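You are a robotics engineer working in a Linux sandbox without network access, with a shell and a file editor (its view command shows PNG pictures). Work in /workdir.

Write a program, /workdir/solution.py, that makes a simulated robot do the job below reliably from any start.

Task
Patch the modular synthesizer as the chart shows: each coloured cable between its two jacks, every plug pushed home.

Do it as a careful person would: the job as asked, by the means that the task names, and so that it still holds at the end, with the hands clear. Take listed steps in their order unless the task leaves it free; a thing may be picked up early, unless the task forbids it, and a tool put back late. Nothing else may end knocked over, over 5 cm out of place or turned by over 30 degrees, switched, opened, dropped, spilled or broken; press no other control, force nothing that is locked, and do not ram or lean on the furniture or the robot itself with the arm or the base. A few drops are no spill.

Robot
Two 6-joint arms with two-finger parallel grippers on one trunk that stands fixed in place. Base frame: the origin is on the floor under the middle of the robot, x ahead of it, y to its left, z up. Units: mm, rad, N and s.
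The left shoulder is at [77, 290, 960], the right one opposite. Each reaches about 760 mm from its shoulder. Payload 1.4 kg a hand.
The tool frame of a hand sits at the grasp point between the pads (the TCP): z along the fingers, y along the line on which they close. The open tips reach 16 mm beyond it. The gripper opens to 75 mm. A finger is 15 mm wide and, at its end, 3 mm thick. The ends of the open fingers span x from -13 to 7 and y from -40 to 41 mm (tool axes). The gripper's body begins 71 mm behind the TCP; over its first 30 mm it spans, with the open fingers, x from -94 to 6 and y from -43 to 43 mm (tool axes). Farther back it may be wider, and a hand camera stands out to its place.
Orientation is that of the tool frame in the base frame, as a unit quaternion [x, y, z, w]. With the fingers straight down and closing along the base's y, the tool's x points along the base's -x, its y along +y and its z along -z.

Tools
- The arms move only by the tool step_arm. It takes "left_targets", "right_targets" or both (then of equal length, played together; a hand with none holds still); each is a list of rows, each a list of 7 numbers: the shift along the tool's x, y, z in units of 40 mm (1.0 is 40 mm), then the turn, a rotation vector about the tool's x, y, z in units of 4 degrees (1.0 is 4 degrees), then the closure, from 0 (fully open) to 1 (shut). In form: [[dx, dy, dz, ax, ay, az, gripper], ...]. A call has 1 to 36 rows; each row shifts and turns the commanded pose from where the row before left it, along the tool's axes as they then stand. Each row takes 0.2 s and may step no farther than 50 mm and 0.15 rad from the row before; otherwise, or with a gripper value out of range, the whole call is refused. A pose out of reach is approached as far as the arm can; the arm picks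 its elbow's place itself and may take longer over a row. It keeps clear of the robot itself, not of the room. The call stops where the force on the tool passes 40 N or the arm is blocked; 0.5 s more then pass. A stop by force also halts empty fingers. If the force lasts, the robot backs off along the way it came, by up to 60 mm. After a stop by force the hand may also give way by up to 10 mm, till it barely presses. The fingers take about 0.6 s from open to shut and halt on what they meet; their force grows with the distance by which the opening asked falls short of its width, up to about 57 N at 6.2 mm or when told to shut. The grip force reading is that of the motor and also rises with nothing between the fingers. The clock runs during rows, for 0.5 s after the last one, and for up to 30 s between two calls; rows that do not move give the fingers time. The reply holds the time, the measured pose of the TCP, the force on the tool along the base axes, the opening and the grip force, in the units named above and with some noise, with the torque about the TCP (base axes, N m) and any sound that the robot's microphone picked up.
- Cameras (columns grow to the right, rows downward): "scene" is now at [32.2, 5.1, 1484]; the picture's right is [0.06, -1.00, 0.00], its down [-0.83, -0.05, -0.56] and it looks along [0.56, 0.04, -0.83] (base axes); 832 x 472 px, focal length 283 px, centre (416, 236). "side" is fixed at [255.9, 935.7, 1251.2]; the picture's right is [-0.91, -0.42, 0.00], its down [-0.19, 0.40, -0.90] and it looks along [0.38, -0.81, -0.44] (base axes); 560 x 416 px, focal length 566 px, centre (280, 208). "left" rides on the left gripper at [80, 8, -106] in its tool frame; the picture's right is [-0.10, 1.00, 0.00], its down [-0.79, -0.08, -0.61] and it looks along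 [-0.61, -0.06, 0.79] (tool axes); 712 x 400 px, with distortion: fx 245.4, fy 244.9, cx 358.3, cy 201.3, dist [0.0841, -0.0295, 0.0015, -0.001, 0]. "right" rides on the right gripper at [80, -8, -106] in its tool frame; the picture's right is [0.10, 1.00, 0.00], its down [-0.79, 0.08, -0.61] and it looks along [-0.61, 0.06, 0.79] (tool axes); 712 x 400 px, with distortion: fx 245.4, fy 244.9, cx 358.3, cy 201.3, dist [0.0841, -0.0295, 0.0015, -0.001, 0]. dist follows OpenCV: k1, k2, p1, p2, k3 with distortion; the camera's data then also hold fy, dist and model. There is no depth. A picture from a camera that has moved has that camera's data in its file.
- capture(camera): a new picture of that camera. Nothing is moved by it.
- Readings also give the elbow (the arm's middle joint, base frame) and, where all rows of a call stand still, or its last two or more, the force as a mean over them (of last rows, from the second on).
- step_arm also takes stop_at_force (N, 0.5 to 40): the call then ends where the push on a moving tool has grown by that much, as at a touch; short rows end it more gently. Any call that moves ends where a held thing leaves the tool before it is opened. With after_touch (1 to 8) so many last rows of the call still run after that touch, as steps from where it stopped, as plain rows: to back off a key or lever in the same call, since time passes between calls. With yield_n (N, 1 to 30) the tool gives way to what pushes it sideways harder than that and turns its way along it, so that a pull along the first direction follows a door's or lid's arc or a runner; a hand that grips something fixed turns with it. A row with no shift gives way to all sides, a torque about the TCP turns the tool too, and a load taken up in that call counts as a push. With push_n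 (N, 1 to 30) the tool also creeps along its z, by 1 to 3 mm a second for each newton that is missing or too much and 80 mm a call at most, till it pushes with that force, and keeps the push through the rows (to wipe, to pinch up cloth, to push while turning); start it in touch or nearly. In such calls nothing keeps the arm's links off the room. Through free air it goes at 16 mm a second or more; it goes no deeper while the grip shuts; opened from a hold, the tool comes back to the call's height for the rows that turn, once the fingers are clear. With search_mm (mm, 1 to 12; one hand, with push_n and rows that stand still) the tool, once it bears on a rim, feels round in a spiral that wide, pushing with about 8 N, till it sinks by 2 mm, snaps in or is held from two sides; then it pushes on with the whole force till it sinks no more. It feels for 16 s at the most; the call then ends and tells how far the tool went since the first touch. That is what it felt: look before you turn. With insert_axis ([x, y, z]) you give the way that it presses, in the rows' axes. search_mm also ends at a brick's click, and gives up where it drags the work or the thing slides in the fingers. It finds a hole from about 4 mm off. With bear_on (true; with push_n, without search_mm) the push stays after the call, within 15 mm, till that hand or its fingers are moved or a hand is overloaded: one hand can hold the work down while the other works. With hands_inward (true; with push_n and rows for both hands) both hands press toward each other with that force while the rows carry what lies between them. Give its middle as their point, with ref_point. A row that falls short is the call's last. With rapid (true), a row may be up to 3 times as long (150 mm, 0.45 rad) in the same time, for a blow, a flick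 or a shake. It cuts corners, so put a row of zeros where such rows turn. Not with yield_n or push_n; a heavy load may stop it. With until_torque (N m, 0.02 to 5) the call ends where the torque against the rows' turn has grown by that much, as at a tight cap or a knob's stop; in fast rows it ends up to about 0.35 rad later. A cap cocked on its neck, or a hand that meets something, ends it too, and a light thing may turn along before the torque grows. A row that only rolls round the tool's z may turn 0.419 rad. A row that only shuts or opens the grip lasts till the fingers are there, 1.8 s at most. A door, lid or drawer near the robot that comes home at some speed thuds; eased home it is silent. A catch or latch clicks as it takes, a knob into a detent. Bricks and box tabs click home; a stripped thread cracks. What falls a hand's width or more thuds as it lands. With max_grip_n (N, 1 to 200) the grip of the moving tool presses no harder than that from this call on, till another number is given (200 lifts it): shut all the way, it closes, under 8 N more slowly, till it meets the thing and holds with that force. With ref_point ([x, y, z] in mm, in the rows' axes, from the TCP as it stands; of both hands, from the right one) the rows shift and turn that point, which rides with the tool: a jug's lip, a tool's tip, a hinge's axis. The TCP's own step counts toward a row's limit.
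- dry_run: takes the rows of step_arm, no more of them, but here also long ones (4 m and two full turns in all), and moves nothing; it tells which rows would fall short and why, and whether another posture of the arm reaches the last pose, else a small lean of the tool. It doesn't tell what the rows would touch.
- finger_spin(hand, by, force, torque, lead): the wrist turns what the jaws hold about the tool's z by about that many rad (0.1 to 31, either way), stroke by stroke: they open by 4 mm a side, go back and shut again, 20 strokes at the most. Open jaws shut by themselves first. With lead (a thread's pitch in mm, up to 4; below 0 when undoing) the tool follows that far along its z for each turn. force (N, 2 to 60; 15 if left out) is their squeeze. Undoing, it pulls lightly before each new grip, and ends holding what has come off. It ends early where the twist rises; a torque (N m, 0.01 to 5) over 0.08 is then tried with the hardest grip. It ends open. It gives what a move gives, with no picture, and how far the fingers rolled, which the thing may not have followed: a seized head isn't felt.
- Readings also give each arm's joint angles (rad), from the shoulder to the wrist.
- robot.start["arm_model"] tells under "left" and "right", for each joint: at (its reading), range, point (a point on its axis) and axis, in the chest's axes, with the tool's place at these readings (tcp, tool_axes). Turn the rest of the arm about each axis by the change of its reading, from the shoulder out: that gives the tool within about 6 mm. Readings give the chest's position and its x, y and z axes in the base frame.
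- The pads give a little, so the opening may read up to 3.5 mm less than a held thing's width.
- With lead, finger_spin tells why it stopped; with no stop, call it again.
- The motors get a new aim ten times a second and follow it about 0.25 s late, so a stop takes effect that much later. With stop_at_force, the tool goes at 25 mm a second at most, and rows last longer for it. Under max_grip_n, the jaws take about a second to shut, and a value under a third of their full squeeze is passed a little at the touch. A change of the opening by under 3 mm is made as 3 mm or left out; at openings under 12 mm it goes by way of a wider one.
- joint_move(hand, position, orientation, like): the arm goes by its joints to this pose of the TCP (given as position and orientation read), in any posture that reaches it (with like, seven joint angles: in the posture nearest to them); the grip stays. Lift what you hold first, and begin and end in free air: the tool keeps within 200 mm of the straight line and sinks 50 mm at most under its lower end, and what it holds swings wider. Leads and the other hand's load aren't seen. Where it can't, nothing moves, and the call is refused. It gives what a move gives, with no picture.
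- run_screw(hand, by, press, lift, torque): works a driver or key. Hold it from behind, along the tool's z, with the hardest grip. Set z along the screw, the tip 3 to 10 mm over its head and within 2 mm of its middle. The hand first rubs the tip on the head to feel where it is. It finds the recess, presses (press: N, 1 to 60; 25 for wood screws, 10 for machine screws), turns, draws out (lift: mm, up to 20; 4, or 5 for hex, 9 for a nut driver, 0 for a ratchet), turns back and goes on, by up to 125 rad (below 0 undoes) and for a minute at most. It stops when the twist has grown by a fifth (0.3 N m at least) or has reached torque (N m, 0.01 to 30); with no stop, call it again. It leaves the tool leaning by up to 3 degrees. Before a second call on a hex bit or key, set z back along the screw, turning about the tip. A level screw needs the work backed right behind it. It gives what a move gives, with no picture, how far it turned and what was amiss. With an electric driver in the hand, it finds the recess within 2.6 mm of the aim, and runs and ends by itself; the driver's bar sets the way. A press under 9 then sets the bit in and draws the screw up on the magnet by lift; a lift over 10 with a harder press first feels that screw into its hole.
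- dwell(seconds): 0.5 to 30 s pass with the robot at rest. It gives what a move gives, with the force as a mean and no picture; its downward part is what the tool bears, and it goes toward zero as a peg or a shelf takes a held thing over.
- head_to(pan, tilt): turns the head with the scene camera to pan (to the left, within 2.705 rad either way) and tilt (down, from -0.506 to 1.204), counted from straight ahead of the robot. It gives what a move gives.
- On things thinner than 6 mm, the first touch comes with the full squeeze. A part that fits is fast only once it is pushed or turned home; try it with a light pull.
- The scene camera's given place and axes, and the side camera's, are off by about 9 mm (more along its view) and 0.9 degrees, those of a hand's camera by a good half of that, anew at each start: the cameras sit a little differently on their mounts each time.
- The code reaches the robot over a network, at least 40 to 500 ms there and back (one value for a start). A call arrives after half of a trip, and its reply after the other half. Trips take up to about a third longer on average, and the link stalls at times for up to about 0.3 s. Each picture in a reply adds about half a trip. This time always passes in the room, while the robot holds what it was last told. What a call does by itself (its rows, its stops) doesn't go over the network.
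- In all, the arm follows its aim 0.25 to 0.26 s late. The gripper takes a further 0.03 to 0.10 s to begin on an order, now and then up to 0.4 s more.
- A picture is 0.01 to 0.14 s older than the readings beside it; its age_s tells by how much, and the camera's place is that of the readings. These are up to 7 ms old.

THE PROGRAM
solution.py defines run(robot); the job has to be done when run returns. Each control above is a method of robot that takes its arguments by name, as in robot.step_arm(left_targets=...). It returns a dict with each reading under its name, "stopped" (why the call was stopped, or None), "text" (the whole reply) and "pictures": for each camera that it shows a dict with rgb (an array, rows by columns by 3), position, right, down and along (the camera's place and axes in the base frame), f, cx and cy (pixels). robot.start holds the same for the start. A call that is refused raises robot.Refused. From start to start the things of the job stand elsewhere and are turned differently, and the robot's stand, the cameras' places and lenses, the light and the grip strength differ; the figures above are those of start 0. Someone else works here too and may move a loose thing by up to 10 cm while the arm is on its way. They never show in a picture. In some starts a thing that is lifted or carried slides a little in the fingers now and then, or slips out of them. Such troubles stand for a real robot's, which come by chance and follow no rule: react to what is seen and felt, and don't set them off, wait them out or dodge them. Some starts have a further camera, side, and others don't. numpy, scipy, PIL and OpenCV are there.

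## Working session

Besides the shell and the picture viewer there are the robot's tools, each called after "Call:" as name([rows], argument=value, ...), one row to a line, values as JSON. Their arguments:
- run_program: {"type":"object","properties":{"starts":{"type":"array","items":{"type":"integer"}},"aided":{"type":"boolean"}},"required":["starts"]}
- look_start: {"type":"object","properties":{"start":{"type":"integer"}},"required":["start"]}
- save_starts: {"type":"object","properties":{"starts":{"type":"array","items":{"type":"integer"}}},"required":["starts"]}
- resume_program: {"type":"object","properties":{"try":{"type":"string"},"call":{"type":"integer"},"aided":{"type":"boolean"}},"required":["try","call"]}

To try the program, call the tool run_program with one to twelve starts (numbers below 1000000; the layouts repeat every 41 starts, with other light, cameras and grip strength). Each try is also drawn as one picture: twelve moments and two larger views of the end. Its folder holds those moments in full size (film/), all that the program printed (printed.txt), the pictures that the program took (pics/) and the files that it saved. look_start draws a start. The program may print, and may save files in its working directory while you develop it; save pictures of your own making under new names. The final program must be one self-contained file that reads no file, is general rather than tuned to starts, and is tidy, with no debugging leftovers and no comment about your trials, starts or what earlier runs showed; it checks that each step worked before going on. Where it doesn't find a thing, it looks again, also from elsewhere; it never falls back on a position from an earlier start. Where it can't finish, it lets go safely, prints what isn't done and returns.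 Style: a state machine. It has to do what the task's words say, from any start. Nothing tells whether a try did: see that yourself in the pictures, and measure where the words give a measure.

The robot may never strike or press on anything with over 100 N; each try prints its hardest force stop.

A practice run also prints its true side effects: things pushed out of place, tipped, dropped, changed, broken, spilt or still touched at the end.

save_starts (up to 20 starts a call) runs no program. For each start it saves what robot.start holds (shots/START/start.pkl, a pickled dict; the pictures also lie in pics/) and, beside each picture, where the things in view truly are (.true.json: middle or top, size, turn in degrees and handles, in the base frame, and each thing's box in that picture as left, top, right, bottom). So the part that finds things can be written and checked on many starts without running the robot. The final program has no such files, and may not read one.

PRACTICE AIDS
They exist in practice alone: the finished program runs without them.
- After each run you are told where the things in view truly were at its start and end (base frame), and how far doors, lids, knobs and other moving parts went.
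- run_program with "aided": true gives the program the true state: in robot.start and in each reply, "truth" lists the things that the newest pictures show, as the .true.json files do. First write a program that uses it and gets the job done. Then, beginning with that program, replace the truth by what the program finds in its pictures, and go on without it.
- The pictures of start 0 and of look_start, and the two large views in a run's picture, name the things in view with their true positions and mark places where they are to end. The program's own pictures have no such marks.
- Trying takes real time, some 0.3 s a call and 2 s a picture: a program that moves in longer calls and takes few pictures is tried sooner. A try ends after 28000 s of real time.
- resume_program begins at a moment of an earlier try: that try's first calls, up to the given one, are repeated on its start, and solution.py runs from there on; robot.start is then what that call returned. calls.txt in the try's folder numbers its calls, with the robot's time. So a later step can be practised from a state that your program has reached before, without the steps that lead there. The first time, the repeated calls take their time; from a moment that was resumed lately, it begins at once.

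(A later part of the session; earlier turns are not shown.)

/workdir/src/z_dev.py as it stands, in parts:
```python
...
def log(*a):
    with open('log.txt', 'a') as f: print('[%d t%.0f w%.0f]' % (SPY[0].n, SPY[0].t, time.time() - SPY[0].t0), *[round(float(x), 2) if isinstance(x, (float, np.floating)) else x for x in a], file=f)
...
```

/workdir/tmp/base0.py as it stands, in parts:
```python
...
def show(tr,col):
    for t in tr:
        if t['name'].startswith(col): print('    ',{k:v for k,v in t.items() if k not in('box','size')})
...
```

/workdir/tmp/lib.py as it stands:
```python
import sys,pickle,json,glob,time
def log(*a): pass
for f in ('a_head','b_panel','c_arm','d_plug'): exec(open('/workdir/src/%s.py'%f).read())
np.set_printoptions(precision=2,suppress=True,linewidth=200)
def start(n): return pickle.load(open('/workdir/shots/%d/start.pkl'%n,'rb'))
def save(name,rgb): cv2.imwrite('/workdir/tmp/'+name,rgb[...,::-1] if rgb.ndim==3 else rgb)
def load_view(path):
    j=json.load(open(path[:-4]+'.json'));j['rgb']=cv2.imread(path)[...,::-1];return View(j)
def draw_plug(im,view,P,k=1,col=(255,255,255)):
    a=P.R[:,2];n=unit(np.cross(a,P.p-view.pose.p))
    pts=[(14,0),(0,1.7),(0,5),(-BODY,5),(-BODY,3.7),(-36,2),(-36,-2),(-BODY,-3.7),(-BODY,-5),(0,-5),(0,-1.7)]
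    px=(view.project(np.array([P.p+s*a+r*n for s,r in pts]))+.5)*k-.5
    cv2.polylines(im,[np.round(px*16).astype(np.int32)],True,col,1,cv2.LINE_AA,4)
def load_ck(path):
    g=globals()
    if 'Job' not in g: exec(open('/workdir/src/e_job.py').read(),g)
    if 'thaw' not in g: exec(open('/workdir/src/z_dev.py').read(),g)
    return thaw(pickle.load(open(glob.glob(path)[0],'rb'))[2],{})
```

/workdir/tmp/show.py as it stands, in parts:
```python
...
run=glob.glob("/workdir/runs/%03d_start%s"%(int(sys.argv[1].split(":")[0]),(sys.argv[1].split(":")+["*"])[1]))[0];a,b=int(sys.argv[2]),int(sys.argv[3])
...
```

Call:
run_program(starts=[220,1004,2071,3097,5026,7036,9046,11056])

```text
start 220: the program ran to its end; ended at 1097 s after 730 calls; force stops 2, the hardest at 40 N; side effects: none; picture: runs/028_start220/film.png
truly, at the start (base frame, mm): yellow synth cable middle [622.0, -37.0, 751.0]; yellow mini plug middle [511.0, -21.0, 754.0], turned -89.0 degrees; yellow mini plug middle [511.0, -57.0, 754.0], turned -89.0 degrees; red synth cable middle [623.0, -107.0, 751.0]; red mini plug middle [512.0, -91.0, 754.0], turned -89.0 degrees; red mini plug middle [512.0, -127.0, 754.0], turned -89.0 degrees; blue synth cable middle [625.0, -247.0, 751.0]; blue mini plug middle [514.0, -231.0, 754.0], turned -89.0 degrees; blue mini plug middle [515.0, -267.0, 754.0], turned -89.0 degrees; green synth cable middle [621.0, 33.0, 751.0]; green mini plug middle [510.0, 49.0, 754.0], turned -89.0 degrees; green mini plug middle [510.0, 13.0, 754.0], turned -89.0 degrees; purple synth cable middle [624.0, -177.0, 751.0]; purple mini plug middle [513.0, -161.0, 754.0], turned -89.0 degrees; purple mini plug middle [514.0, -197.0, 754.0], turned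 -89.0 degrees; modular gain knob middle [531.0, 163.0, 796.0], turned to 218.0 degrees (shut 0.0, open 270.0)
truly, at the end (base frame, mm): yellow synth cable middle [536.0, -20.0, 756.0]; yellow mini plug middle [510.0, 65.0, 753.0], turned -85.0 degrees; yellow mini plug middle [459.0, -29.0, 745.0], turned 1.0 degrees; red synth cable middle [543.0, 352.0, 824.0]; red mini plug middle [472.0, 324.0, 799.0], turned -34.0 degrees; red mini plug middle [477.0, 356.0, 799.0], turned 91.0 degrees; blue synth cable middle [513.0, 249.0, 831.0]; blue mini plug middle [449.0, 194.0, 799.0], turned 5.0 degrees; blue mini plug middle [466.0, 291.0, 799.0], turned 87.0 degrees; green synth cable middle [479.0, 84.0, 763.0]; green mini plug middle [475.0, 27.0, 759.0], turned -133.0 degrees; green mini plug middle [540.0, 93.0, 748.0], turned 141.0 degrees; purple synth cable middle [531.0, 227.0, 823.0]; purple mini plug middle [488.0, 170.0, 799.0], turned 5.0 degrees; purple mini plug middle [455.0, 226.0, 799.0], turned 52.0 degrees; modular tempo knob middle [576.0, 423.0, 796.0], turned to 70.0 degrees (shut 0.0, open 270.0)
truly, parts that move: modular gain knob turns from 0 (shut) to 270 (open) degrees: 218 at the start, 218 to 218 on the way, 218 at the end; modular cutoff knob turns from 0 (shut) to 270 (open) degrees: 144 at the start, 144 to 144 on the way, 144 at the end; modular decay knob turns from 0 (shut) to 270 (open) degrees: 181 at the start, 181 to 181 on the way, 181 at the end; modular tune knob turns from 0 (shut) to 270 (open) degrees: 107 at the start, 107 to 107 on the way, 107 at the end; modular tempo knob turns from 0 (shut) to 270 (open) degrees: 70 at the start, 70 to 70 on the way, 70 at the end
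green, take: the plug slipped out of the right hand
green, pick: the plug is no longer where it was
green, pick: the fingers did not get the pin
green, carry: the plug slipped out of the left hand
green, lay: the cable's free plug did not come to lie in reach
green, lay: the cable's free plug did not come to lie in reach
green, lay: the cable's free plug did not come to lie in reach
green, set_down: a hand was stopped on its way
yellow, take: the plug is not seen in the right hand
yellow, take: the plug is not seen in the right hand
yellow, take: the plug is not seen in the right hand
yellow, pick: the plug slipped out of the left hand
yellow, present: the plug slipped out of the right hand
yellow, pick: the plug is no longer where it was
yellow, lay: the cable's free plug did not come to lie in reach
yellow, lay: the cable's free plug did not come to lie in reach
yellow, find: a hand was stopped on its way
yellow, pick: the fingers did not get the pin
red, take: the plug is not seen in the right hand
Not done: green in ENVELOPE GATE, green in STEPS CLOCK, yellow in OSCILLATOR PITCH, yellow in STEPS PITCH

start 1004: the program ran to its end; ended at 982 s after 726 calls; force stops 0; side effects: none; picture: runs/028_start1004/film.png
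truly, at the start (base frame, mm): yellow synth cable middle [478.0, 45.0, 751.0]; yellow mini plug middle [366.0, 52.0, 754.0], turned -84.0 degrees; yellow mini plug middle [370.0, 16.0, 754.0], turned -84.0 degrees; red synth cable middle [485.0, -25.0, 751.0]; red mini plug middle [373.0, -18.0, 754.0], turned -84.0 degrees; red mini plug middle [377.0, -54.0, 754.0], turned -84.0 degrees; blue synth cable middle [499.0, -164.0, 751.0]; blue mini plug middle [387.0, -157.0, 754.0], turned -84.0 degrees; blue mini plug middle [391.0, -193.0, 754.0], turned -84.0 degrees; green synth cable middle [472.0, 114.0, 751.0]; green mini plug middle [359.0, 121.0, 754.0], turned -84.0 degrees; green mini plug middle [363.0, 86.0, 754.0], turned -84.0 degrees; purple synth cable middle [492.0, -94.0, 751.0]; purple mini plug middle [380.0, -88.0, 754.0], turned -84.0 degrees; purple mini plug middle [384.0, -123.0, 754.0], turned -84.0 degrees; cable board middle [459.0, -27.0, 744.0], turned -84.0 degrees
truly, at the end (base frame, mm): yellow synth cable middle [512.0, 491.0, 823.0]; yellow mini plug middle [445.0, 451.0, 799.0], turned -3.0 degrees; yellow mini plug middle [448.0, 517.0, 799.0], turned 60.0 degrees; red synth cable middle [485.0, 408.0, 813.0]; red mini plug middle [444.0, 418.0, 799.0], turned -33.0 degrees; red mini plug middle [442.0, 385.0, 799.0], turned 64.0 degrees; blue synth cable middle [498.0, 311.0, 835.0]; blue mini plug middle [436.0, 253.0, 799.0], turned -7.0 degrees; blue mini plug middle [441.0, 352.0, 799.0], turned 64.0 degrees; green synth cable middle [527.0, 260.0, 812.0]; green mini plug middle [439.0, 319.0, 799.0], turned -11.0 degrees; green mini plug middle [471.0, 147.0, 754.0], turned -47.0 degrees; purple synth cable middle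 [518.0, 294.0, 833.0]; purple mini plug middle [477.0, 235.0, 799.0], turned -12.0 degrees; purple mini plug middle [438.0, 286.0, 799.0], turned 58.0 degrees; modular synthesizer middle [491.0, 366.0, 765.0], turned -93.0 degrees
truly, parts that move: modular decay knob turns from 0 (shut) to 270 (open) degrees: 181 at the start, 181 to 181 on the way, 181 at the end; modular tune knob turns from 0 (shut) to 270 (open) degrees: 107 at the start, 107 to 107 on the way, 107 at the end; modular cutoff knob turns from 0 (shut) to 270 (open) degrees: 144 at the start, 144 to 144.1 on the way, 144 at the end; modular gain knob turns from 0 (shut) to 270 (open) degrees: 218 at the start, 218 to 218 on the way, 218 at the end; modular tempo knob turns from 0 (shut) to 270 (open) degrees: 70 at the start, 70 to 70 on the way, 70 at the end
green, present: the plug slipped out of the right hand
green, pick: the fingers did not get the pin
green, pick: the fingers did not get the pin
green, pick: the fingers did not get the pin
green, pick: the fingers did not get the pin
green, pick: the fingers did not get the pin
green, pick: the fingers did not get the pin
green, pick: the fingers did not get the pin
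green, pick: the fingers did not get the pin
green, pick: the fingers did not get the pin
green, pick: the fingers did not get the pin
green, pick: the fingers did not get the pin
red, pick: the plug slipped out of the left hand
red, carry: the plug slipped out of the left hand
red, carry: the synthesizer is not seen where it was
Not done: green in STEPS CLOCK

start 2071: the program ran to its end; ended at 1020 s after 708 calls; force stops 0; side effects: none; picture: runs/028_start2071/film.png
truly, at the start (base frame, mm): yellow synth cable middle [551.0, 29.0, 751.0]; yellow mini plug middle [440.0, 49.0, 754.0], turned -91.0 degrees; yellow mini plug middle [439.0, 13.0, 754.0], turned -91.0 degrees; red synth cable middle [549.0, -41.0, 751.0]; red mini plug middle [439.0, -21.0, 754.0], turned -91.0 degrees; red mini plug middle [438.0, -57.0, 754.0], turned -91.0 degrees; blue synth cable middle [547.0, -181.0, 751.0]; blue mini plug middle [437.0, -161.0, 754.0], turned -91.0 degrees; blue mini plug middle [436.0, -197.0, 754.0], turned -91.0 degrees; green synth cable middle [552.0, 99.0, 751.0]; green mini plug middle [441.0, 119.0, 754.0], turned -91.0 degrees; green mini plug middle [440.0, 83.0, 754.0], turned -91.0 degrees; purple synth cable middle [548.0, -111.0, 751.0]; purple mini plug middle [438.0, -91.0, 754.0], turned -91.0 degrees; purple mini plug middle [437.0, -127.0, 754.0], turned -91.0 degrees; modular gain knob middle [477.0, 201.0, 796.0], turned to 218.0 degrees (shut 0.0, open 270.0)
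truly, at the end (base frame, mm): yellow synth cable middle [508.0, 459.0, 818.0]; yellow mini plug middle [438.0, 429.0, 799.0], turned -18.0 degrees; yellow mini plug middle [452.0, 494.0, 799.0], turned 4.0 degrees; red synth cable middle [497.0, 385.0, 824.0]; red mini plug middle [425.0, 365.0, 799.0], turned -6.0 degrees; red mini plug middle [431.0, 397.0, 799.0], turned 49.0 degrees; blue synth cable middle [469.0, 279.0, 830.0]; blue mini plug middle [396.0, 236.0, 799.0], turned -21.0 degrees; blue mini plug middle [417.0, 333.0, 799.0], turned 51.0 degrees; green synth cable middle [492.0, 131.0, 775.0]; green mini plug middle [452.0, 84.0, 754.0], turned -142.0 degrees; green mini plug middle [519.0, 141.0, 746.0], turned 79.0 degrees; purple synth cable middle [477.0, 270.0, 824.0]; purple mini plug middle [434.0, 211.0, 799.0], turned -8.0 degrees; purple mini plug middle [403.0, 268.0, 799.0], turned 50.0 degrees; modular synthesizer middle [470.0, 338.0, 765.0], turned -102.0 degrees
truly, parts that move: modular gain knob turns from 0 (shut) to 270 (open) degrees: 218 at the start, 218 to 218 on the way, 218 at the end; modular cutoff knob turns from 0 (shut) to 270 (open) degrees: 144 at the start, 144 to 144 on the way, 144 at the end; modular decay knob turns from 0 (shut) to 270 (open) degrees: 181 at the start, 181 to 181 on the way, 181 at the end; modular tune knob turns from 0 (shut) to 270 (open) degrees: 107 at the start, 107 to 107 on the way, 107 at the end; modular tempo knob turns from 0 (shut) to 270 (open) degrees: 70 at the start, 70 to 70 on the way, 70 at the end
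green, pick: the plug slipped out of the right hand
green, pick: the fingers did not get the pin
green, pick: the plug slipped out of the left hand
green, lay: the cable's free plug did not come to lie in reach
green, lay: the cable's free plug did not come to lie in reach
green, lay: the cable's free plug did not come to lie in reach
green, set_down: a hand was stopped on its way
yellow, present: the plug slipped out of the right hand
yellow, pick: the fingers did not get the pin
yellow, carry: the synthesizer is not seen where it was
Not done: green in ENVELOPE GATE, green in STEPS CLOCK

start 3097: the program ran to its end; ended at 1239 s after 808 calls; force stops 0; side effects: none; picture: runs/028_start3097/film.png
truly, at the start (base frame, mm): yellow synth cable middle [516.0, 24.0, 751.0]; yellow mini plug middle [409.0, 59.0, 754.0], turned -99.0 degrees; yellow mini plug middle [404.0, 24.0, 754.0], turned -99.0 degrees; red synth cable middle [505.0, -45.0, 751.0]; red mini plug middle [399.0, -10.0, 754.0], turned -99.0 degrees; red mini plug middle [393.0, -45.0, 754.0], turned -99.0 degrees; blue synth cable middle [484.0, -183.0, 751.0]; blue mini plug middle [377.0, -148.0, 754.0], turned -99.0 degrees; blue mini plug middle [371.0, -184.0, 754.0], turned -99.0 degrees; green synth cable middle [527.0, 93.0, 751.0]; green mini plug middle [420.0, 128.0, 754.0], turned -99.0 degrees; green mini plug middle [415.0, 93.0, 754.0], turned -99.0 degrees; purple synth cable middle [494.0, -114.0, 751.0]; purple mini plug middle [388.0, -79.0, 754.0], turned -99.0 degrees; purple mini plug middle [382.0, -115.0, 754.0], turned -99.0 degrees; modular gain knob middle [510.0, 218.0, 796.0], turned to 218.0 degrees (shut 0.0, open 270.0)
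truly, at the end (base frame, mm): yellow synth cable middle [528.0, 474.0, 830.0]; yellow mini plug middle [457.0, 443.0, 799.0], turned -10.0 degrees; yellow mini plug middle [467.0, 508.0, 799.0], turned 58.0 degrees; red synth cable middle [487.0, 60.0, 756.0]; red mini plug middle [523.0, 28.0, 756.0], turned -138.0 degrees; red mini plug middle [502.0, 120.0, 754.0], turned -37.0 degrees; blue synth cable middle [496.0, 295.0, 821.0]; blue mini plug middle [427.0, 248.0, 799.0], turned -1.0 degrees; blue mini plug middle [442.0, 345.0, 799.0], turned 59.0 degrees; green synth cable middle [512.0, 395.0, 815.0]; green mini plug middle [437.0, 313.0, 799.0], turned -18.0 degrees; green mini plug middle [506.0, 486.0, 799.0], turned 50.0 degrees; purple synth cable middle [439.0, 13.0, 760.0]; purple mini plug middle [367.0, -48.0, 754.0], turned 28.0 degrees; purple mini plug middle [412.0, 103.0, 754.0], turned -67.0 degrees; modular synthesizer middle [494.0, 354.0, 765.0], turned -99.0 degrees
truly, parts that move: modular gain knob turns from 0 (shut) to 270 (open) degrees: 218 at the start, 218 to 218 on the way, 218 at the end; modular cutoff knob turns from 0 (shut) to 270 (open) degrees: 144 at the start, 144 to 144 on the way, 144 at the end; modular decay knob turns from 0 (shut) to 270 (open) degrees: 181 at the start, 181 to 181 on the way, 181 at the end; modular tempo knob turns from 0 (shut) to 270 (open) degrees: 70 at the start, 70 to 70 on the way, 70 at the end; modular tune knob turns from 0 (shut) to 270 (open) degrees: 107 at the start, 107 to 107 on the way, 107 at the end
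red, carry: the plug slipped out of the left hand
red, probe: fake
red, lay: the cable's free plug did not come to lie in reach
red, pick: the plug is no longer where it was
purple, take: the left hand did not get the plug
purple, take: the plug is not seen in the right hand
purple, take: the plug slipped out of the left hand
purple, pick: the fingers did not get the pin
purple, pick: the fingers did not get the pin
purple, pick: the fingers did not get the pin
purple, pick: the fingers did not get the pin
purple, pick: the plug slipped out of the right hand
Not done: red in FILTER INPUT, red in OSCILLATOR RAMP, purple in VOLUME LEVEL, purple in ENVELOPE OUTPUT

start 5026: the program ran to its end; ended at 1293 s after 734 calls; force stops 1, the hardest at 40 N; side effects: none; picture: runs/028_start5026/film.png
truly, at the start (base frame, mm): yellow synth cable middle [579.0, 59.0, 751.0]; yellow mini plug middle [468.0, 75.0, 754.0], turned -89.0 degrees; yellow mini plug middle [469.0, 39.0, 754.0], turned -89.0 degrees; red synth cable middle [581.0, -11.0, 751.0]; red mini plug middle [469.0, 5.0, 754.0], turned -89.0 degrees; red mini plug middle [470.0, -31.0, 754.0], turned -89.0 degrees; blue synth cable middle [583.0, -151.0, 751.0]; blue mini plug middle [472.0, -135.0, 754.0], turned -89.0 degrees; blue mini plug middle [473.0, -171.0, 754.0], turned -89.0 degrees; green synth cable middle [578.0, 129.0, 751.0]; green mini plug middle [467.0, 145.0, 754.0], turned -89.0 degrees; green mini plug middle [467.0, 109.0, 754.0], turned -89.0 degrees; purple synth cable middle [582.0, -81.0, 751.0]; purple mini plug middle [471.0, -65.0, 754.0], turned -89.0 degrees; purple mini plug middle [471.0, -101.0, 754.0], turned -89.0 degrees; modular gain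 knob middle [624.0, 268.0, 796.0], turned to 218.0 degrees (shut 0.0, open 270.0)
truly, at the end (base frame, mm): yellow synth cable middle [591.0, 522.0, 820.0]; yellow mini plug middle [528.0, 478.0, 799.0], turned 3.0 degrees; yellow mini plug middle [525.0, 544.0, 799.0], turned 63.0 degrees; red synth cable middle [545.0, 62.0, 766.0]; red mini plug middle [498.0, 92.0, 754.0], turned -52.0 degrees; red mini plug middle [500.0, 20.0, 754.0], turned 29.0 degrees; blue synth cable middle [597.0, 340.0, 831.0]; blue mini plug middle [537.0, 280.0, 799.0], turned -2.0 degrees; blue mini plug middle [533.0, 379.0, 799.0], turned 101.0 degrees; green synth cable middle [482.0, 252.0, 745.0]; green mini plug middle [443.0, 236.0, 746.0], turned -1.0 degrees; green mini plug middle [435.0, 212.0, 745.0], turned 44.0 degrees; purple synth cable middle [607.0, 334.0, 824.0]; purple mini plug middle [580.0, 266.0, 799.0], turned 5.0 degrees; purple mini plug middle [536.0, 313.0, 799.0], turned 69.0 degrees; modular synthesizer middle [582.0, 398.0, 765.0], turned -87.0 degrees
truly, parts that move: modular gain knob turns from 0 (shut) to 270 (open) degrees: 218 at the start, 218 to 218 on the way, 218 at the end; modular decay knob turns from 0 (shut) to 270 (open) degrees: 181 at the start, 181 to 181 on the way, 181 at the end; modular tempo knob turns from 0 (shut) to 270 (open) degrees: 70 at the start, 70 to 70 on the way, 70 at the end; modular tune knob turns from 0 (shut) to 270 (open) degrees: 107 at the start, 107 to 107 on the way, 107 at the end; modular cutoff knob turns from 0 (shut) to 270 (open) degrees: 144 at the start, 144 to 144 on the way, 144 at the end
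green, carry: the plug slipped out of the left hand
green, lay: the cable's free plug did not come to lie in reach
green, lay: the cable's free plug did not come to lie in reach
green, lay: the cable's free plug did not come to lie in reach
green, lay: the cable's free plug did not come to lie in reach
green, lay: the cable's free plug did not come to lie in reach
green, lay: the cable's free plug did not come to lie in reach
red, take: the plug slipped out of the right hand
red, carry: the plug slipped out of the right hand
red, pick: the plug slipped out of the left hand
red, lay: the cable's free plug did not come to lie in reach
red, lay: the cable's free plug did not come to lie in reach
red, lay: the cable's free plug did not come to lie in reach
red, find: no plug is in sight and in reach
Not done: green in ENVELOPE GATE, green in STEPS CLOCK, red in FILTER INPUT, red in OSCILLATOR RAMP

start 7036: the program ran to its end; ended at 1372 s after 975 calls; force stops 0; side effects: none; picture: runs/028_start7036/film.png
truly, at the start (base frame, mm): yellow synth cable middle [511.0, -56.0, 751.0]; yellow mini plug middle [399.0, -53.0, 754.0], turned -83.0 degrees; yellow mini plug middle [403.0, -88.0, 754.0], turned -83.0 degrees; red synth cable middle [520.0, -125.0, 751.0]; red mini plug middle [408.0, -122.0, 754.0], turned -83.0 degrees; red mini plug middle [412.0, -158.0, 754.0], turned -83.0 degrees; blue synth cable middle [538.0, -264.0, 751.0]; blue mini plug middle [426.0, -261.0, 754.0], turned -83.0 degrees; blue mini plug middle [431.0, -296.0, 754.0], turned -83.0 degrees; green synth cable middle [502.0, 13.0, 751.0]; green mini plug middle [389.0, 17.0, 754.0], turned -83.0 degrees; green mini plug middle [394.0, -19.0, 754.0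], turned -83.0 degrees; purple synth cable middle [529.0, -195.0, 751.0]; purple mini plug middle [417.0, -191.0, 754.0], turned -83.0 degrees; purple mini plug middle [422.0, -227.0, 754.0], turned -83.0 degrees; cable board middle [493.0, -129.0, 744.0], turned -83.0 degrees
truly, at the end (base frame, mm): yellow synth cable middle [512.0, 403.0, 820.0]; yellow mini plug middle [440.0, 374.0, 799.0], turned -9.0 degrees; yellow mini plug middle [453.0, 439.0, 799.0], turned 47.0 degrees; red synth cable middle [495.0, 345.0, 818.0]; red mini plug middle [428.0, 309.0, 799.0], turned 154.0 degrees; red mini plug middle [434.0, 341.0, 799.0], turned 139.0 degrees; blue synth cable middle [472.0, 229.0, 826.0]; blue mini plug middle [403.0, 180.0, 799.0], turned -18.0 degrees; blue mini plug middle [422.0, 277.0, 799.0], turned 56.0 degrees; green synth cable middle [455.0, 184.0, 807.0]; green mini plug middle [368.0, 108.0, 761.0], turned -118.0 degrees; green mini plug middle [415.0, 244.0, 799.0], turned -6.0 degrees; purple synth cable middle [488.0, 206.0, 818.0]; purple mini plug middle [441.0, 155.0, 799.0], turned -7.0 degrees; purple mini plug middle [409.0, 212.0, 799.0], turned 52.0 degrees; modular tempo knob middle [534.0, 406.0, 796.0], turned to 70.0 degrees (shut 0.0, open 270.0)
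truly, parts that move: modular tempo knob turns from 0 (shut) to 270 (open) degrees: 70 at the start, 70 to 70 on the way, 70 at the end; modular cutoff knob turns from 0 (shut) to 270 (open) degrees: 144 at the start, 144 to 144 on the way, 144 at the end; modular tune knob turns from 0 (shut) to 270 (open) degrees: 107 at the start, 107 to 107 on the way, 107 at the end; modular decay knob turns from 0 (shut) to 270 (open) degrees: 181 at the start, 181 to 181 on the way, 181 at the end; modular gain knob turns from 0 (shut) to 270 (open) degrees: 218 at the start, 218 to 218 on the way, 218 at the end
green, take: fake
green, pick: the fingers did not get the pin
green, pick: the fingers did not get the pin
green, pick: the fingers did not get the pin
green, pick: the plug is no longer where it was
green, take: the plug slipped out of the right hand
green, pick: the fingers did not get the pin
green, pick: the fingers did not get the pin
green, pick: the fingers did not get the pin
green, pick: the fingers did not get the pin
green, pick: the fingers did not get the pin
red, carry: the plug slipped out of the left hand
red, lay: the cable's free plug did not come to lie in reach
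red, lay: the cable's free plug did not come to lie in reach
red, lay: the cable's free plug did not come to lie in reach
red, pick: the fingers did not get the pin
blue, pick: the plug slipped out of the left hand
Not done: green in STEPS CLOCK

start 9046: the program ran to its end; ended at 1236 s after 668 calls; force stops 2, the hardest at 44 N; side effects: none; picture: runs/028_start9046/film.png
truly, at the start (base frame, mm): yellow synth cable middle [494.0, -80.0, 751.0]; yellow mini plug middle [383.0, -66.0, 754.0], turned -88.0 degrees; yellow mini plug middle [384.0, -102.0, 754.0], turned -88.0 degrees; red synth cable middle [497.0, -149.0, 751.0]; red mini plug middle [385.0, -136.0, 754.0], turned -88.0 degrees; red mini plug middle [386.0, -172.0, 754.0], turned -88.0 degrees; blue synth cable middle [502.0, -289.0, 751.0]; blue mini plug middle [390.0, -276.0, 754.0], turned -88.0 degrees; blue mini plug middle [392.0, -311.0, 754.0], turned -88.0 degrees; green synth cable middle [492.0, -10.0, 751.0]; green mini plug middle [380.0, 4.0, 754.0], turned -88.0 degrees; green mini plug middle [381.0, -32.0, 754.0], turned -88.0 degrees; purple synth cable middle [499.0, -220.0, 751.0]; purple mini plug middle [388.0, -206.0, 754.0], turned -88.0 degrees; purple mini plug middle [389.0, -242.0, 754.0], turned -88.0 degrees; cable board middle [470.0, -151.0, 744.0], turned -88.0 degrees
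truly, at the end (base frame, mm): yellow synth cable middle [490.0, 427.0, 818.0]; yellow mini plug middle [443.0, 427.0, 799.0], turned -73.0 degrees; yellow mini plug middle [443.0, 361.0, 799.0], turned -7.0 degrees; red synth cable middle [507.0, 332.0, 826.0]; red mini plug middle [443.0, 295.0, 799.0], turned 1.0 degrees; red mini plug middle [443.0, 328.0, 799.0], turned 87.0 degrees; blue synth cable middle [486.0, -228.0, 765.0]; blue mini plug middle [606.0, -140.0, 746.0], turned 19.0 degrees; blue mini plug middle [405.0, -267.0, 757.0], turned 93.0 degrees; green synth cable middle [507.0, 321.0, 816.0]; green mini plug middle [443.0, 229.0, 799.0], turned -3.0 degrees; green mini plug middle [485.0, 411.0, 799.0], turned 57.0 degrees; purple synth cable middle [461.0, 155.0, 806.0]; purple mini plug middle [486.0, 147.0, 799.0], turned 8.0 degrees; purple mini plug middle [444.0, 196.0, 799.0], turned 32.0 degrees; modular tempo knob middle [529.0, 411.0, 796.0], turned to 70.0 degrees (shut 0.0, open 270.0)
truly, parts that move: modular tempo knob turns from 0 (shut) to 270 (open) degrees: 70 at the start, 70 to 70 on the way, 70 at the end; modular decay knob turns from 0 (shut) to 270 (open) degrees: 181 at the start, 181 to 181 on the way, 181 at the end; modular tune knob turns from 0 (shut) to 270 (open) degrees: 107 at the start, 107 to 107 on the way, 107 at the end; modular gain knob turns from 0 (shut) to 270 (open) degrees: 218 at the start, 218 to 218 on the way, 218 at the end; modular cutoff knob turns from 0 (shut) to 270 (open) degrees: 144 at the start, 144 to 144 on the way, 144 at the end
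yellow, take: the plug slipped out of the right hand
purple, carry: the plug slipped out of the left hand
blue, carry: the plug slipped out of the right hand
blue, carry: the plug slipped out of the left hand
blue, lay: the cable's free plug did not come to lie in reach
blue, pick: the fingers did not get the pin
blue, pick: the fingers did not get the pin
blue, set_down: a hand was stopped on its way
blue, find: no plug is in sight and in reach
blue, inspect: a hand was stopped on its way
Not done: blue in VOLUME INPUT, blue in FILTER OUTPUT

start 11056: the program ran to its end; ended at 1254 s after 773 calls; force stops 0; side effects: none; picture: runs/028_start11056/film.png
truly, at the start (base frame, mm): yellow synth cable middle [565.0, -31.0, 751.0]; yellow mini plug middle [454.0, -17.0, 754.0], turned -88.0 degrees; yellow mini plug middle [455.0, -53.0, 754.0], turned -88.0 degrees; red synth cable middle [568.0, -101.0, 751.0]; red mini plug middle [457.0, -87.0, 754.0], turned -88.0 degrees; red mini plug middle [458.0, -123.0, 754.0], turned -88.0 degrees; blue synth cable middle [574.0, -241.0, 751.0]; blue mini plug middle [462.0, -227.0, 754.0], turned -88.0 degrees; blue mini plug middle [464.0, -263.0, 754.0], turned -88.0 degrees; green synth cable middle [563.0, 39.0, 751.0]; green mini plug middle [451.0, 52.0, 754.0], turned -88.0 degrees; green mini plug middle [452.0, 17.0, 754.0], turned -88.0 degrees; purple synth cable middle [571.0, -171.0, 751.0]; purple mini plug middle [459.0, -157.0, 754.0], turned -88.0 degrees; purple mini plug middle [461.0, -193.0, 754.0], turned -88.0 degrees; cable board middle [541.0, -102.0, 744.0], turned -88.0 degrees
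truly, at the end (base frame, mm): yellow synth cable middle [583.0, 444.0, 839.0]; yellow mini plug middle [509.0, 415.0, 799.0], turned -15.0 degrees; yellow mini plug middle [523.0, 479.0, 799.0], turned 59.0 degrees; red synth cable middle [519.0, -12.0, 756.0]; red mini plug middle [513.0, -54.0, 754.0], turned -142.0 degrees; red mini plug middle [460.0, -28.0, 754.0], turned -171.0 degrees; blue synth cable middle [537.0, 270.0, 828.0]; blue mini plug middle [467.0, 221.0, 799.0], turned -2.0 degrees; blue mini plug middle [488.0, 318.0, 799.0], turned 54.0 degrees; green synth cable middle [562.0, 357.0, 815.0]; green mini plug middle [481.0, 286.0, 799.0], turned -23.0 degrees; green mini plug middle [560.0, 454.0, 799.0], turned -11.0 degrees; purple synth cable middle [554.0, 246.0, 819.0]; purple mini plug middle [505.0, 196.0, 799.0], turned -13.0 degrees; purple mini plug middle [474.0, 254.0, 799.0], turned 56.0 degrees; modular synthesizer middle [540.0, 324.0, 765.0], turned -102.0 degrees
truly, parts that move: modular gain knob turns from 0 (shut) to 270 (open) degrees: 218 at the start, 218 to 218 on the way, 218 at the end; modular decay knob turns from 0 (shut) to 270 (open) degrees: 181 at the start, 181 to 181 on the way, 181 at the end; modular tempo knob turns from 0 (shut) to 270 (open) degrees: 70 at the start, 70 to 70 on the way, 70 at the end; modular tune knob turns from 0 (shut) to 270 (open) degrees: 107 at the start, 107 to 107 on the way, 107 at the end; modular cutoff knob turns from 0 (shut) to 270 (open) degrees: 144 at the start, 144 to 144 on the way, 144 at the end
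green, carry: the plug slipped out of the right hand
green, take: the plug slipped out of the left hand
red, present: the plug slipped out of the right hand
red, pick: the plug slipped out of the left hand
red, pick: the plug is no longer where it was
red, lay: the cable's free plug did not come to lie in reach
red, pick: the fingers did not get the pin
red, pick: the fingers did not get the pin
red, pick: the fingers did not get the pin
red, pick: the fingers did not get the pin
Not done: red in FILTER INPUT, red in OSCILLATOR RAMP
```

```bash
cd /workdir; cat > tmp/L <<'EOF'
#!/bin/bash
awk -F'[[ ]' -v a=$3 -v b=$4 '$2>=a && $2<=b' /workdir/runs/$(printf %03d $1)_start$2/log.txt | sed -E 's/ w[0-9]+\]/]/; s/ +/ /g' | grep -E "${5:-.}" | cut -c1-${W:-130}
EOF
chmod +x tmp/L; tmp/L 28 5026 37 140 "lying|FAULT|SETB|=====|gap"
```

```text
[37 t87] ===== decide None
[37 t87] ===== find green
[39 t90] lying [456.38 108.79 754. ] -179.42 1.0 True
[39 t90] lying [455.44 145.12 754. ] 179.82 1.0 True
[39 t90] ===== pick green
[41 t94] lying [456.95 143.7 754. ] -179.41 1.0 True
[41 t94] lying [458.17 107.6 754. ] -179.17 0.97 True
[49 t107] gap 1.9 [-6.34 2.19 -3.55]
[50 t108] ===== decide green
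[50 t108] ===== present green
[51 t113] ===== take green
[59 t123] gaps 8.6 1.7
[61 t126] ===== decide green
[61 t126] ===== pick green
[63 t130] lying [464.94 106.52 754. ] -144.83 0.98 True
[63 t130] lying [609.79 206.55 754. ] 32.49 0.72 False
[63 t130] lying [522.88 154.39 754.01] -151.13 0.52 True
[71 t142] gap 8.4 [-6.01 0.89 -4.1 ]
[80 t154] gap 1.9 [-3.55 0.15 -2.61]
[81 t156] ===== decide green
[81 t156] ===== carry green
[85 t163] ===== aim green
[90 t171] ===== touch green
[92 t173] ===== probe green
[98 t182] ===== seat green
[101 t191] ===== verify green
[103 t193] ===== decide green
[103 t193] ===== present green
[104 t196] ===== take green
[111 t206] gaps 8.6 1.9
[113 t209] ===== decide green
[113 t209] ===== carry green
[115 t213] FAULT drop left carry 2 5 [554.96 522.54 925.42]
[118 t218] SETBACK carry the plug slipped out of the left hand
[120 t218] ===== recover green
[122 t224] ===== decide green
[122 t224] ===== find green
[126 t230] ===== unplug green
[135 t248] ===== decide green
[135 t248] ===== lay green
```

```bash
cd /workdir && tmp/L 28 5026 135 215 "lying|FAULT|SETB|=====|gap" | grep -v -E "recover|decide"; python3 tmp/show.py 28:5026 118 160 4 0.55
```

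```text
[135 t248] ===== lay green
[144 t269] lying [559.81 173.65 754. ] 25.69 0.99 False
[144 t269] lying [534.43 199.64 754. ] -120.67 0.71 False
[144 t269] lying [567.32 255.11 754.01] 58.88 0.53 True
[144 t269] SETBACK lay the cable's free plug did not come to lie in reach
[147 t273] ===== lay green
[156 t296] lying [514.43 173.55 754. ] -0.49 1.0 False
[156 t296] lying [538.74 312.75 754. ] 58.34 0.74 False
[156 t296] lying [514.58 277.13 754. ] 58.38 0.74 False
[156 t296] SETBACK lay the cable's free plug did not come to lie in reach
[159 t300] ===== lay green
[168 t323] lying [524.27 164.49 754. ] -2.38 1.0 True
[168 t323] lying [541.32 289.87 754. ] 58.7 0.75 False
[168 t323] lying [515.47 249.43 754. ] 58.55 0.75 True
[168 t323] SETBACK lay the cable's free plug did not come to lie in reach
[171 t327] ===== set_down green
[177 t339] ===== find green
[179 t341] lying [514.28 114.03 754. ] -107.53 0.86 True
[179 t341] lying [518.74 158.26 754. ] -29.52 0.71 False
[179 t341] lying [473.47 178.89 754. ] 63.75 0.58 False
[179 t341] ===== pick green
[181 t344] lying [511.59 114.64 754. ] -107.0 0.97 True
[181 t344] lying [513.67 155.63 754.01] -27.42 0.85 False
[181 t344] lying [469.34 173.92 754. ] 64.18 0.65 False
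[189 t357] gap 1.7 [-6.39 -3.25 -4.69]
[190 t359] ===== present green
[191 t362] ===== take green
[198 t372] gaps 8.4 1.7
[200 t375] ===== lay green
[209 t397] lying [433.26 213.96 754. ] 120.81 0.99 False
[209 t397] lying [539.75 266.58 754. ] 50.29 0.81 True
[209 t397] lying [514.97 240.85 754.01] 58.92 0.71 True
[209 t397] SETBACK lay the cable's free plug did not come to lie in reach
[212 t402] ===== lay green
18 (1300, 1832, 3)
```

View /workdir/tmp/a.png

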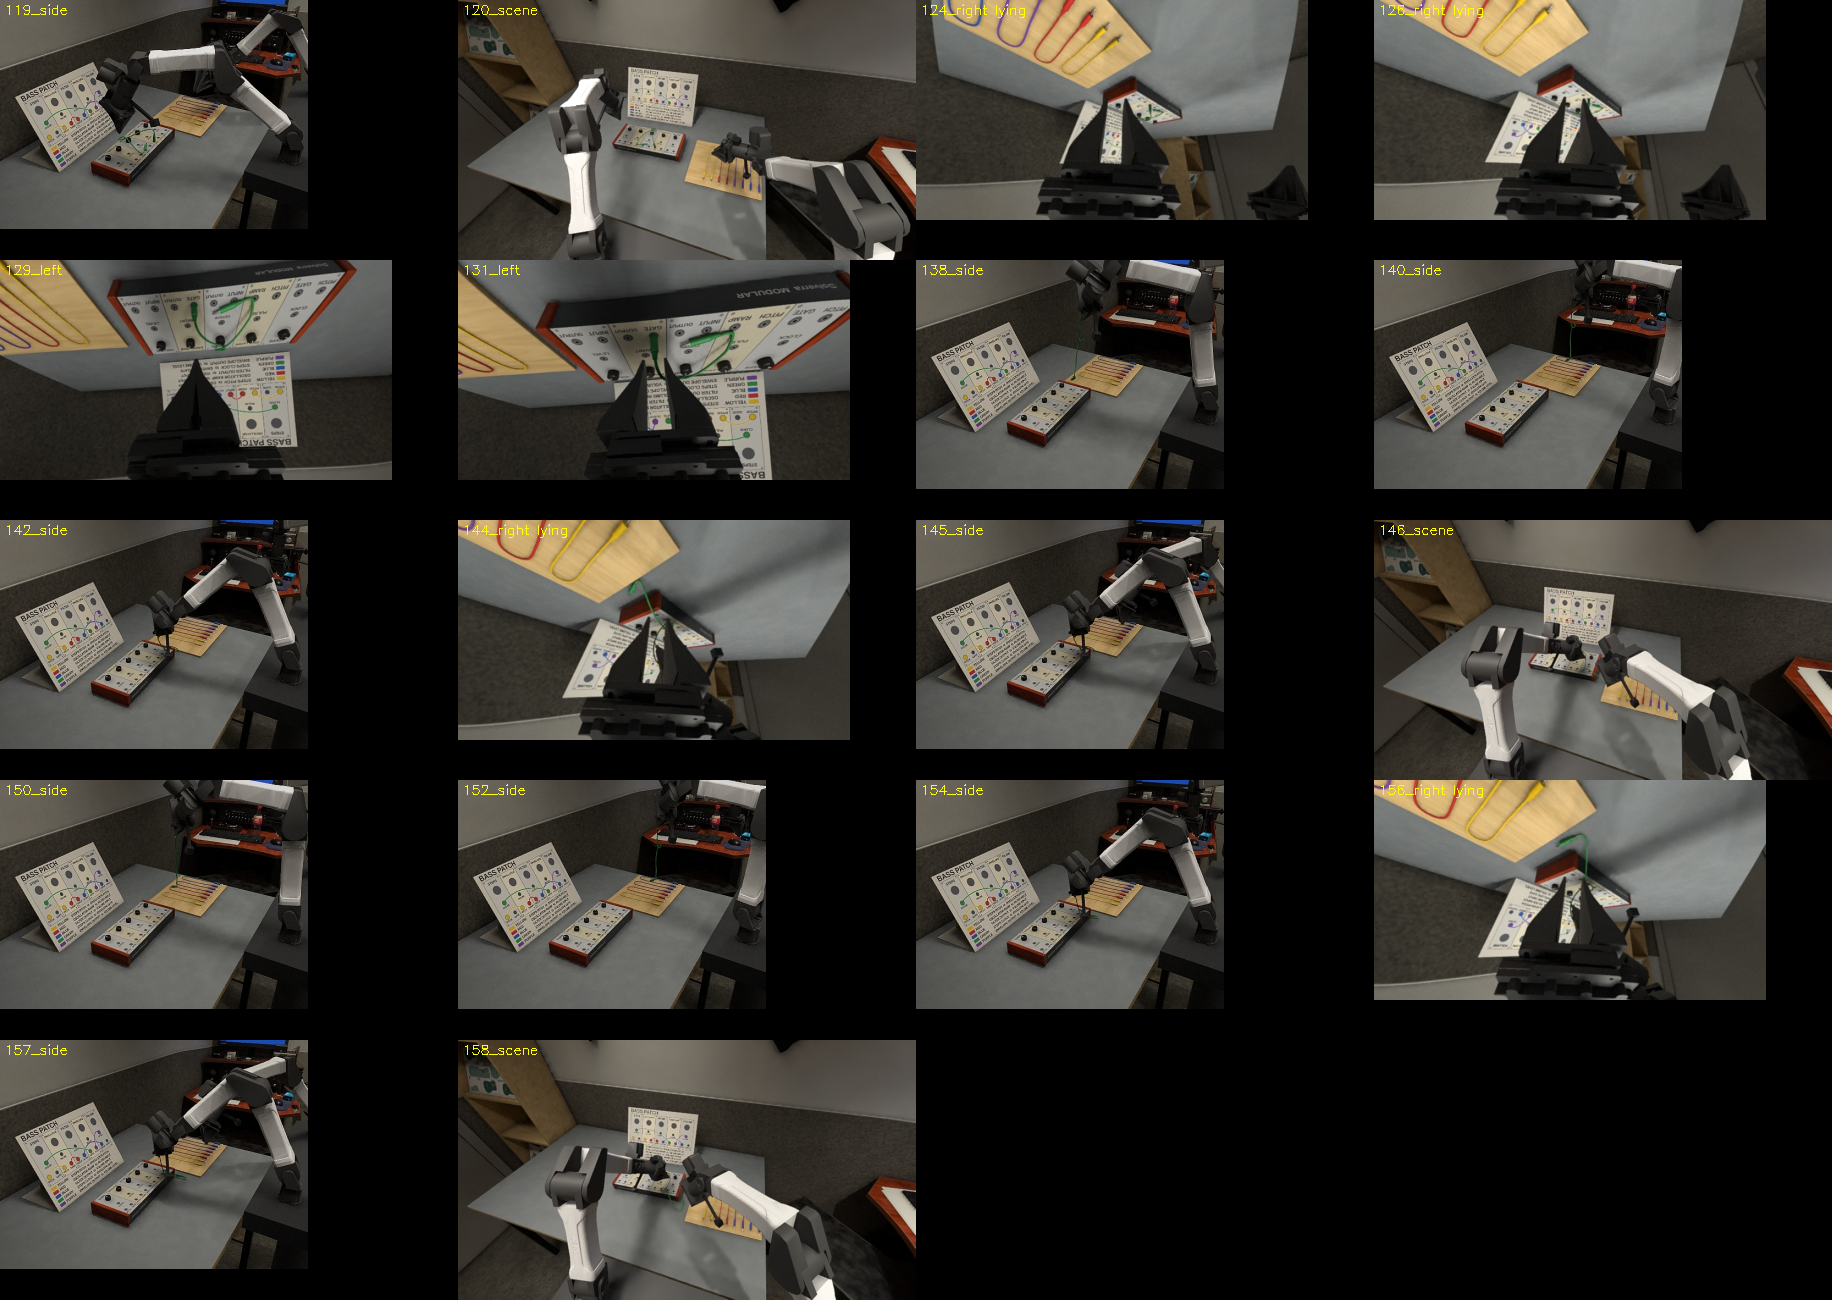

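```bash
cd /workdir && for s in 1004 7036 11056 3097; do echo "== $s"; grep -B8 "SETBACK pick the fingers" runs/028_start$s/log.txt | grep -E "lying.* (0\.[789]|1\.0)|gap |SETB" | sed -E 's/ w[0-9]+\]/]/; s/ +/ /g' | awk '/lying/{l=$0; if(!f){f=l}} /gap /{g=g" | "$4" "$5" "$6" "$7" "$8} /SETB/{print f, g; f="";g=""}' | cut -c1-170; done; grep -h FAULT runs/028_start3097/log.txt
```

```text
== 1004
[103 t167] lying [431.69 149.85 754. ] -148.9 0.94 True  | 0.0 [-6.9 0.13 -8.23] 
[120 t186] lying [436.63 152.15 754. ] -143.33 0.88 False  | 0.0 [-9.35 1.52 -9.67] 
[135 t202] lying [440.93 153.22 754.01] -140.39 0.85 False  | 0.0 [-3.8 -0.57 -9.39] 
[149 t217] lying [443.13 153.34 754. ] -139.49 0.85 False  | 0.0 [-7.26 0.31 -9.53] 
[162 t231] lying [444.65 153.16 753.99] -139.91 0.85 False  | 0.0 [-8.84 0.03 -9.77] 
[177 t247] lying [449.61 153.66 754. ] -139.28 0.84 False  | 0.0 [ -6.7 0.26 -11.73]
[189 t260] lying [448.52 153.26 754. ] -138.8 0.85 False  | 0.0 [-6.07 0.4 -7.39] 
[204 t276] lying [451.43 155.79 754. ] -140.51 0.84 False  | 0.0 [-2.45 -1.25 -7.78] 
[217 t291] lying [456.82 153.12 754.01] -148.25 0.93 False  | 0.0 [-8.38 0.42 -7.85] 
[231 t306] lying [457.76 151.56 753.99] -147.77 0.95 False  | 0.0 [-8.77 0.59 -7.72] 
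[244 t320] lying [460.01 148.75 754. ] -145.63 0.94 False  | 0.0 [-6.08 0.64 -8.89] 
== 7036
[64 t120] lying [416.41 -2.62 754. ] -145.88 1.0 True  | 0.0 [-19.68 -1.84 -59.67] 
[75 t135] lying [407. 75.76 754. ] -147.93 0.89 False  | 8.6 [-2.69 0.16 -1.58]  | 0.0 [ 0.09 -1.13 -2.39]
[98 t161] lying [412.62 80.37 754. ] -146.56 0.88 False  | 8.9 [-2.8 1.27 -1.66]  | 8.4 [-0.34 1.15 -2.2 ] | 0.0 [-1.3 1.29 -2.33] 
[215 t324] lying [410.68 91.69 754. ] -122.79 0.9 False  | 8.6 [ 0.82 -0.39 -2.82] | 8.6 [-0.95 0.68 -1.41]  | 7.2 [-1.59 -0.16 -3.06] 
[245 t358] lying [411.68 93.48 754. ] -124.5 0.89 False  | 8.9 [-2.55 0.45 -8.96]  | 8.9 [-1.99 -1.38 -3.61]  | 8.4 [-2.41 1.21 -1.92] 
[278 t395] lying [411.08 94.22 754.01] -129.36 0.9 False  | 8.4 [ -2.9 -0.2 -11.02] | 8.6 [-2.66 -0.36 -6.4 ] | 7.9 [-0.91 0.67 -2.29] 
[310 t430] lying [410.86 94.68 754. ] -131.74 0.87 False  | 8.4 [ 1.01 -1.55 -8.56] | 8.6 [-3.58 -1.17 -7.71]  | 7.4 [-2.9 0.51 -5.03] 
[341 t464] lying [409.22 96.01 754.01] -132.54 0.86 False  | 8.4 [-1.12 0.46 -2.78]  | 0.0 [ 0.22 -0.11 -2.82]
[628 t883] lying [423.26 -44.99 754. ] 136.86 0.83 True  | 8.6 [3.54 4.16 0.16]  | 0.0 [-4.51 0.13 -6.4 ]
== 11056
[445 t731] lying [510.32 -50.09 754. ] 137.54 1.0 True  | 0.0 [-8.73 1.43 -8.36] 
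  | 0.0 [-24.33 4.75 -32.08] 
  | 0.0 [-11.22 0.51 -13.65] 
  | 0.0 [-11.42 1.32 -14.51] 
== 3097
[571 t902] lying [368.57 -34.61 754. ] 135.99 1.0 True  | 0.0 [-34.45 19.47 3.23] 
[583 t918] lying [369.87 -37.16 754. ] 138.76 1.0 True  | 0.0 [-46.29 20.4 -17.65] 
[593 t928] lying [369.37 -37.59 754. ] 138.85 1.0 True  | 0.0 [-45.19 18.36 -16.21] 
[657 t1029] lying [404.58 -35.8 754. ] 111.45 0.96 True  | 8.7 [0.73 0.67 0.74]  | 0.0 [ 0. 2.71 -3.35]
[316 t474 w394] FAULT drop left carry 1 9 [444.85 232.   931.12]
[366 t557 w475] FAULT bad hold
[534 t838 w707] FAULT drop left take 1 4 [446.25  10.64 868.05]
[681 t1064 w836] FAULT drop right pick 2 4 [411.33 -18.51 814.54]
```

```bash
cd /workdir && cat > tmp/mm.py <<'EOF'
# mm.py cols scale RUN:START:CALL ... : single pictures from several runs
import sys,subprocess,cv2,numpy as np
ims=[]
for a in sys.argv[3:]:
    r,s,c=a.split(':')[:3]; crop=a.split(':')[3:]
    subprocess.run(['python3','/workdir/tmp/show.py',r+':'+s,c,c,'1',sys.argv[2],'-']+crop,capture_output=True); im=cv2.imread('/workdir/tmp/a.png'); cv2.putText(im,s,(im.shape[1]-60,14),0,0.45,(0,255,255),1); ims.append(im)
cols=int(sys.argv[1]);h=max(i.shape[0] for i in ims);w=max(i.shape[1] for i in ims);M=np.zeros((-(-len(ims)//cols)*h,cols*w,3),np.uint8)
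for j,i in enumerate(ims): M[j//cols*h:j//cols*h+i.shape[0],j%cols*w:j%cols*w+i.shape[1]]=i
cv2.imwrite('/workdir/tmp/a.png',M)
EOF
tmp/L 28 11056 440 475 "lying|FAULT|SETB|===== [psl]|gap|#"; tmp/L 28 3097 505 582 "lying|FAULT|SETB|===== [psl]|gap|#|take"; tmp/L 28 7036 60 72;  python3 tmp/mm.py 3 0.75 28:1004:120 28:1004:132 28:7036:64 28:7036:215 28:7036:242 28:11056:445 28:11056:455 28:3097:571 28:3097:581
```

```text
[443 t727] lying [510.12 -50.81 754. ] 137.85 1.0 True
[443 t727] lying [565.86 129.5 754. ] -131.21 0.54 False
[443 t727] lying [426.07 163.5 754.01] 164.68 0.49 False
[443 t727] ===== pick red
[445 t731] lying [510.32 -50.09 754. ] 137.54 1.0 True
[445 t731] lying [560.59 -84.18 754. ] -150.63 0.42 True
[446 t734] # step_arm {} ['right hand out of reach, approached as far as the arm can: row 8 (row 8: the arm would meet the other a
[447 t735] # step_arm {} ['right hand out of reach, approached as far as the arm can: row 1 (row 1: the arm would meet the other a
[448 t736] # step_arm {} ['right hand out of reach, approached as far as the arm can: row 1 (row 1: the arm would meet the other a
[449 t737] # step_arm {} ['right hand out of reach, approached as far as the arm can: row 1 (row 1: the arm would meet the other a
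[450 t738] # step_arm {} ['right hand out of reach, approached as far as the arm can: row 1 (row 1: the arm would meet the other a
[453 t743] gap 0.0 [-8.73 1.43 -8.36]
[454 t744] SETBACK pick the fingers did not get the pin
[457 t747] # step_arm {} ["right hand out of reach, approached as far as the arm can: row 5 (row 5: the arm can't take that pose f
[457 t747] ===== set_down red
[458 t748] # step_arm {} ['left hand out of reach, approached as far as the arm can: row 2 (row 2: the arm would meet the other ar
[459 t749] # step_arm {} ['left hand out of reach, approached as far as the arm can: row 1 (row 1: the arm would meet the other ar
[462 t757] # step_arm {} ['left hand out of reach, approached as far as the arm can: row 4 (row 4: the arm would meet the other ar
[465 t763] lying [492.04 -57.53 754. ] 153.55 1.0 True
[465 t763] lying [534.47 62.26 754. ] 16.98 0.89 False
[465 t763] lying [412.22 146.79 754. ] 161.73 0.54 False
[465 t763] ===== pick red
[467 t766] lying [509.08 -47.1 754. ] 153.76 1.0 True
[467 t766] lying [553.88 75.92 754. ] 16.5 0.97 True
[467 t766] lying [596.78 -9.89 754. ] 58.35 0.5 True
[475 t779] gap 2.2 [-2.69 1.71 -2.05]
[506 t802] # step_arm {} ['left hand out of reach, approached as far as the arm can: row 2 (row 2: the arm would meet the other ar
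[507 t802] take 0.72 [ 5.63 -4.78 12.21] [ 0.55 -0.54 0.01]
[508 t804] # step_arm {} ['left hand out of reach, approached as far as the arm can: row 6 (row 6: the arm would meet the other ar
[509 t805] # step_arm {} ['left hand out of reach, approached as far as the arm can: row 1 (row 1: the arm would meet the other ar
[510 t806] # step_arm {} ['left hand out of reach, approached as far as the arm can: row 1 (row 1: the arm would meet the other ar
[511 t807] # step_arm {} ['left hand out of reach, approached as far as the arm can: row 1 (row 1: the arm would meet the other ar
[512 t808] # step_arm {} ['left hand out of reach, approached as far as the arm can: row 1 (row 1: the arm would meet the other ar
[513 t814] gaps 6.0 2.0
[515 t816] # step_arm {} ['left hand out of reach, approached as far as the arm can: row 1 (row 1: the arm would meet the other ar
[515 t816] SETBACK take the left hand did not get the plug
[518 t818] # step_arm {} ['left hand out of reach, approached as far as the arm can: row 3 (row 3: the arm would meet the other ar
[518 t818] ===== present purple
[519 t822] ===== take purple
[522 t824] take 0.0 [-0.02 -0.67 -2.62] [ 1.65 -0.47 -0.01]
[522 t824] SETBACK take the plug is not seen in the right hand
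[525 t826] ===== present purple
[526 t829] ===== take purple
[529 t831] take 0.99 [ 0.63 -2.88 1.93] [ 0.88 0.61 -0. ]
[532 t836] gaps 8.8 2.0
[534 t838] FAULT drop left take 1 4 [446.25 10.64 868.05]
[537 t842] SETBACK take the plug slipped out of the left hand
[541 t849] ===== pick purple
[543 t853] lying [437.33 -70.94 754. ] -118.36 1.0 True
[546 t857] lying [436.76 -72.31 754. ] -118.3 1.0 True
[546 t857] lying [513.1 98.24 753.95] 75.1 0.4 True
[552 t867] gap 2.0 [-4.76 -2.26 -0.48]
[553 t868] ===== present purple
[554 t872] ===== take purple
[557 t875] take 0.94 [-0.27 -4.15 -1.04] [0.68 0.54 0. ]
[560 t879] gaps 8.7 2.0
[562 t882] ===== lay purple
[571 t902] lying [368.57 -34.61 754. ] 135.99 1.0 True
[571 t902] lying [599.06 156.32 754. ] -136.25 0.46 False
[571 t902] lying [563.77 117.65 753.98] -136.21 0.41 True
[571 t902] ===== pick purple
[573 t905] lying [370.63 -35.33 754. ] 136.16 1.0 True
[574 t907] # step_arm {} ['right hand out of reach, approached as far as the arm can: row 4 (row 4: the arm would meet the other a
[577 t912] gap 0.0 [-34.45 19.47 3.23]
[578 t913] SETBACK pick the fingers did not get the pin
[581 t916] ===== pick purple
[60 t112] ===== decide green
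[60 t112] ===== find green
[62 t116] lying [410.84 -6.56 754. ] -146.47 1.0 True
[62 t116] lying [404.19 75.42 754. ] -148.4 0.98 False
[62 t116] lying [589.67 124.43 754. ] -16.2 0.57 False
[62 t116] ===== pick green
[64 t120] lying [416.41 -2.62 754. ] -145.88 1.0 True
[64 t120] lying [405.92 77.88 754. ] -146.43 0.85 False
[64 t120] lying [479.5 130.84 754.01] -163.65 0.5 True
[65 t121] # step_arm {} ['right hand out of reach, approached as far as the arm can: row 2 (row 2: the arm would meet the other ar
[66 t123] # step_arm {'stop_at_force': 6} ['right hand out of reach, approached as far as the arm can: row 5 (row 5: the arm would
[68 t126] gap 0.0 [-19.68 -1.84 -59.67]
[69 t127] SETBACK pick the fingers did not get the pin
[71 t127] ===== recover green
```

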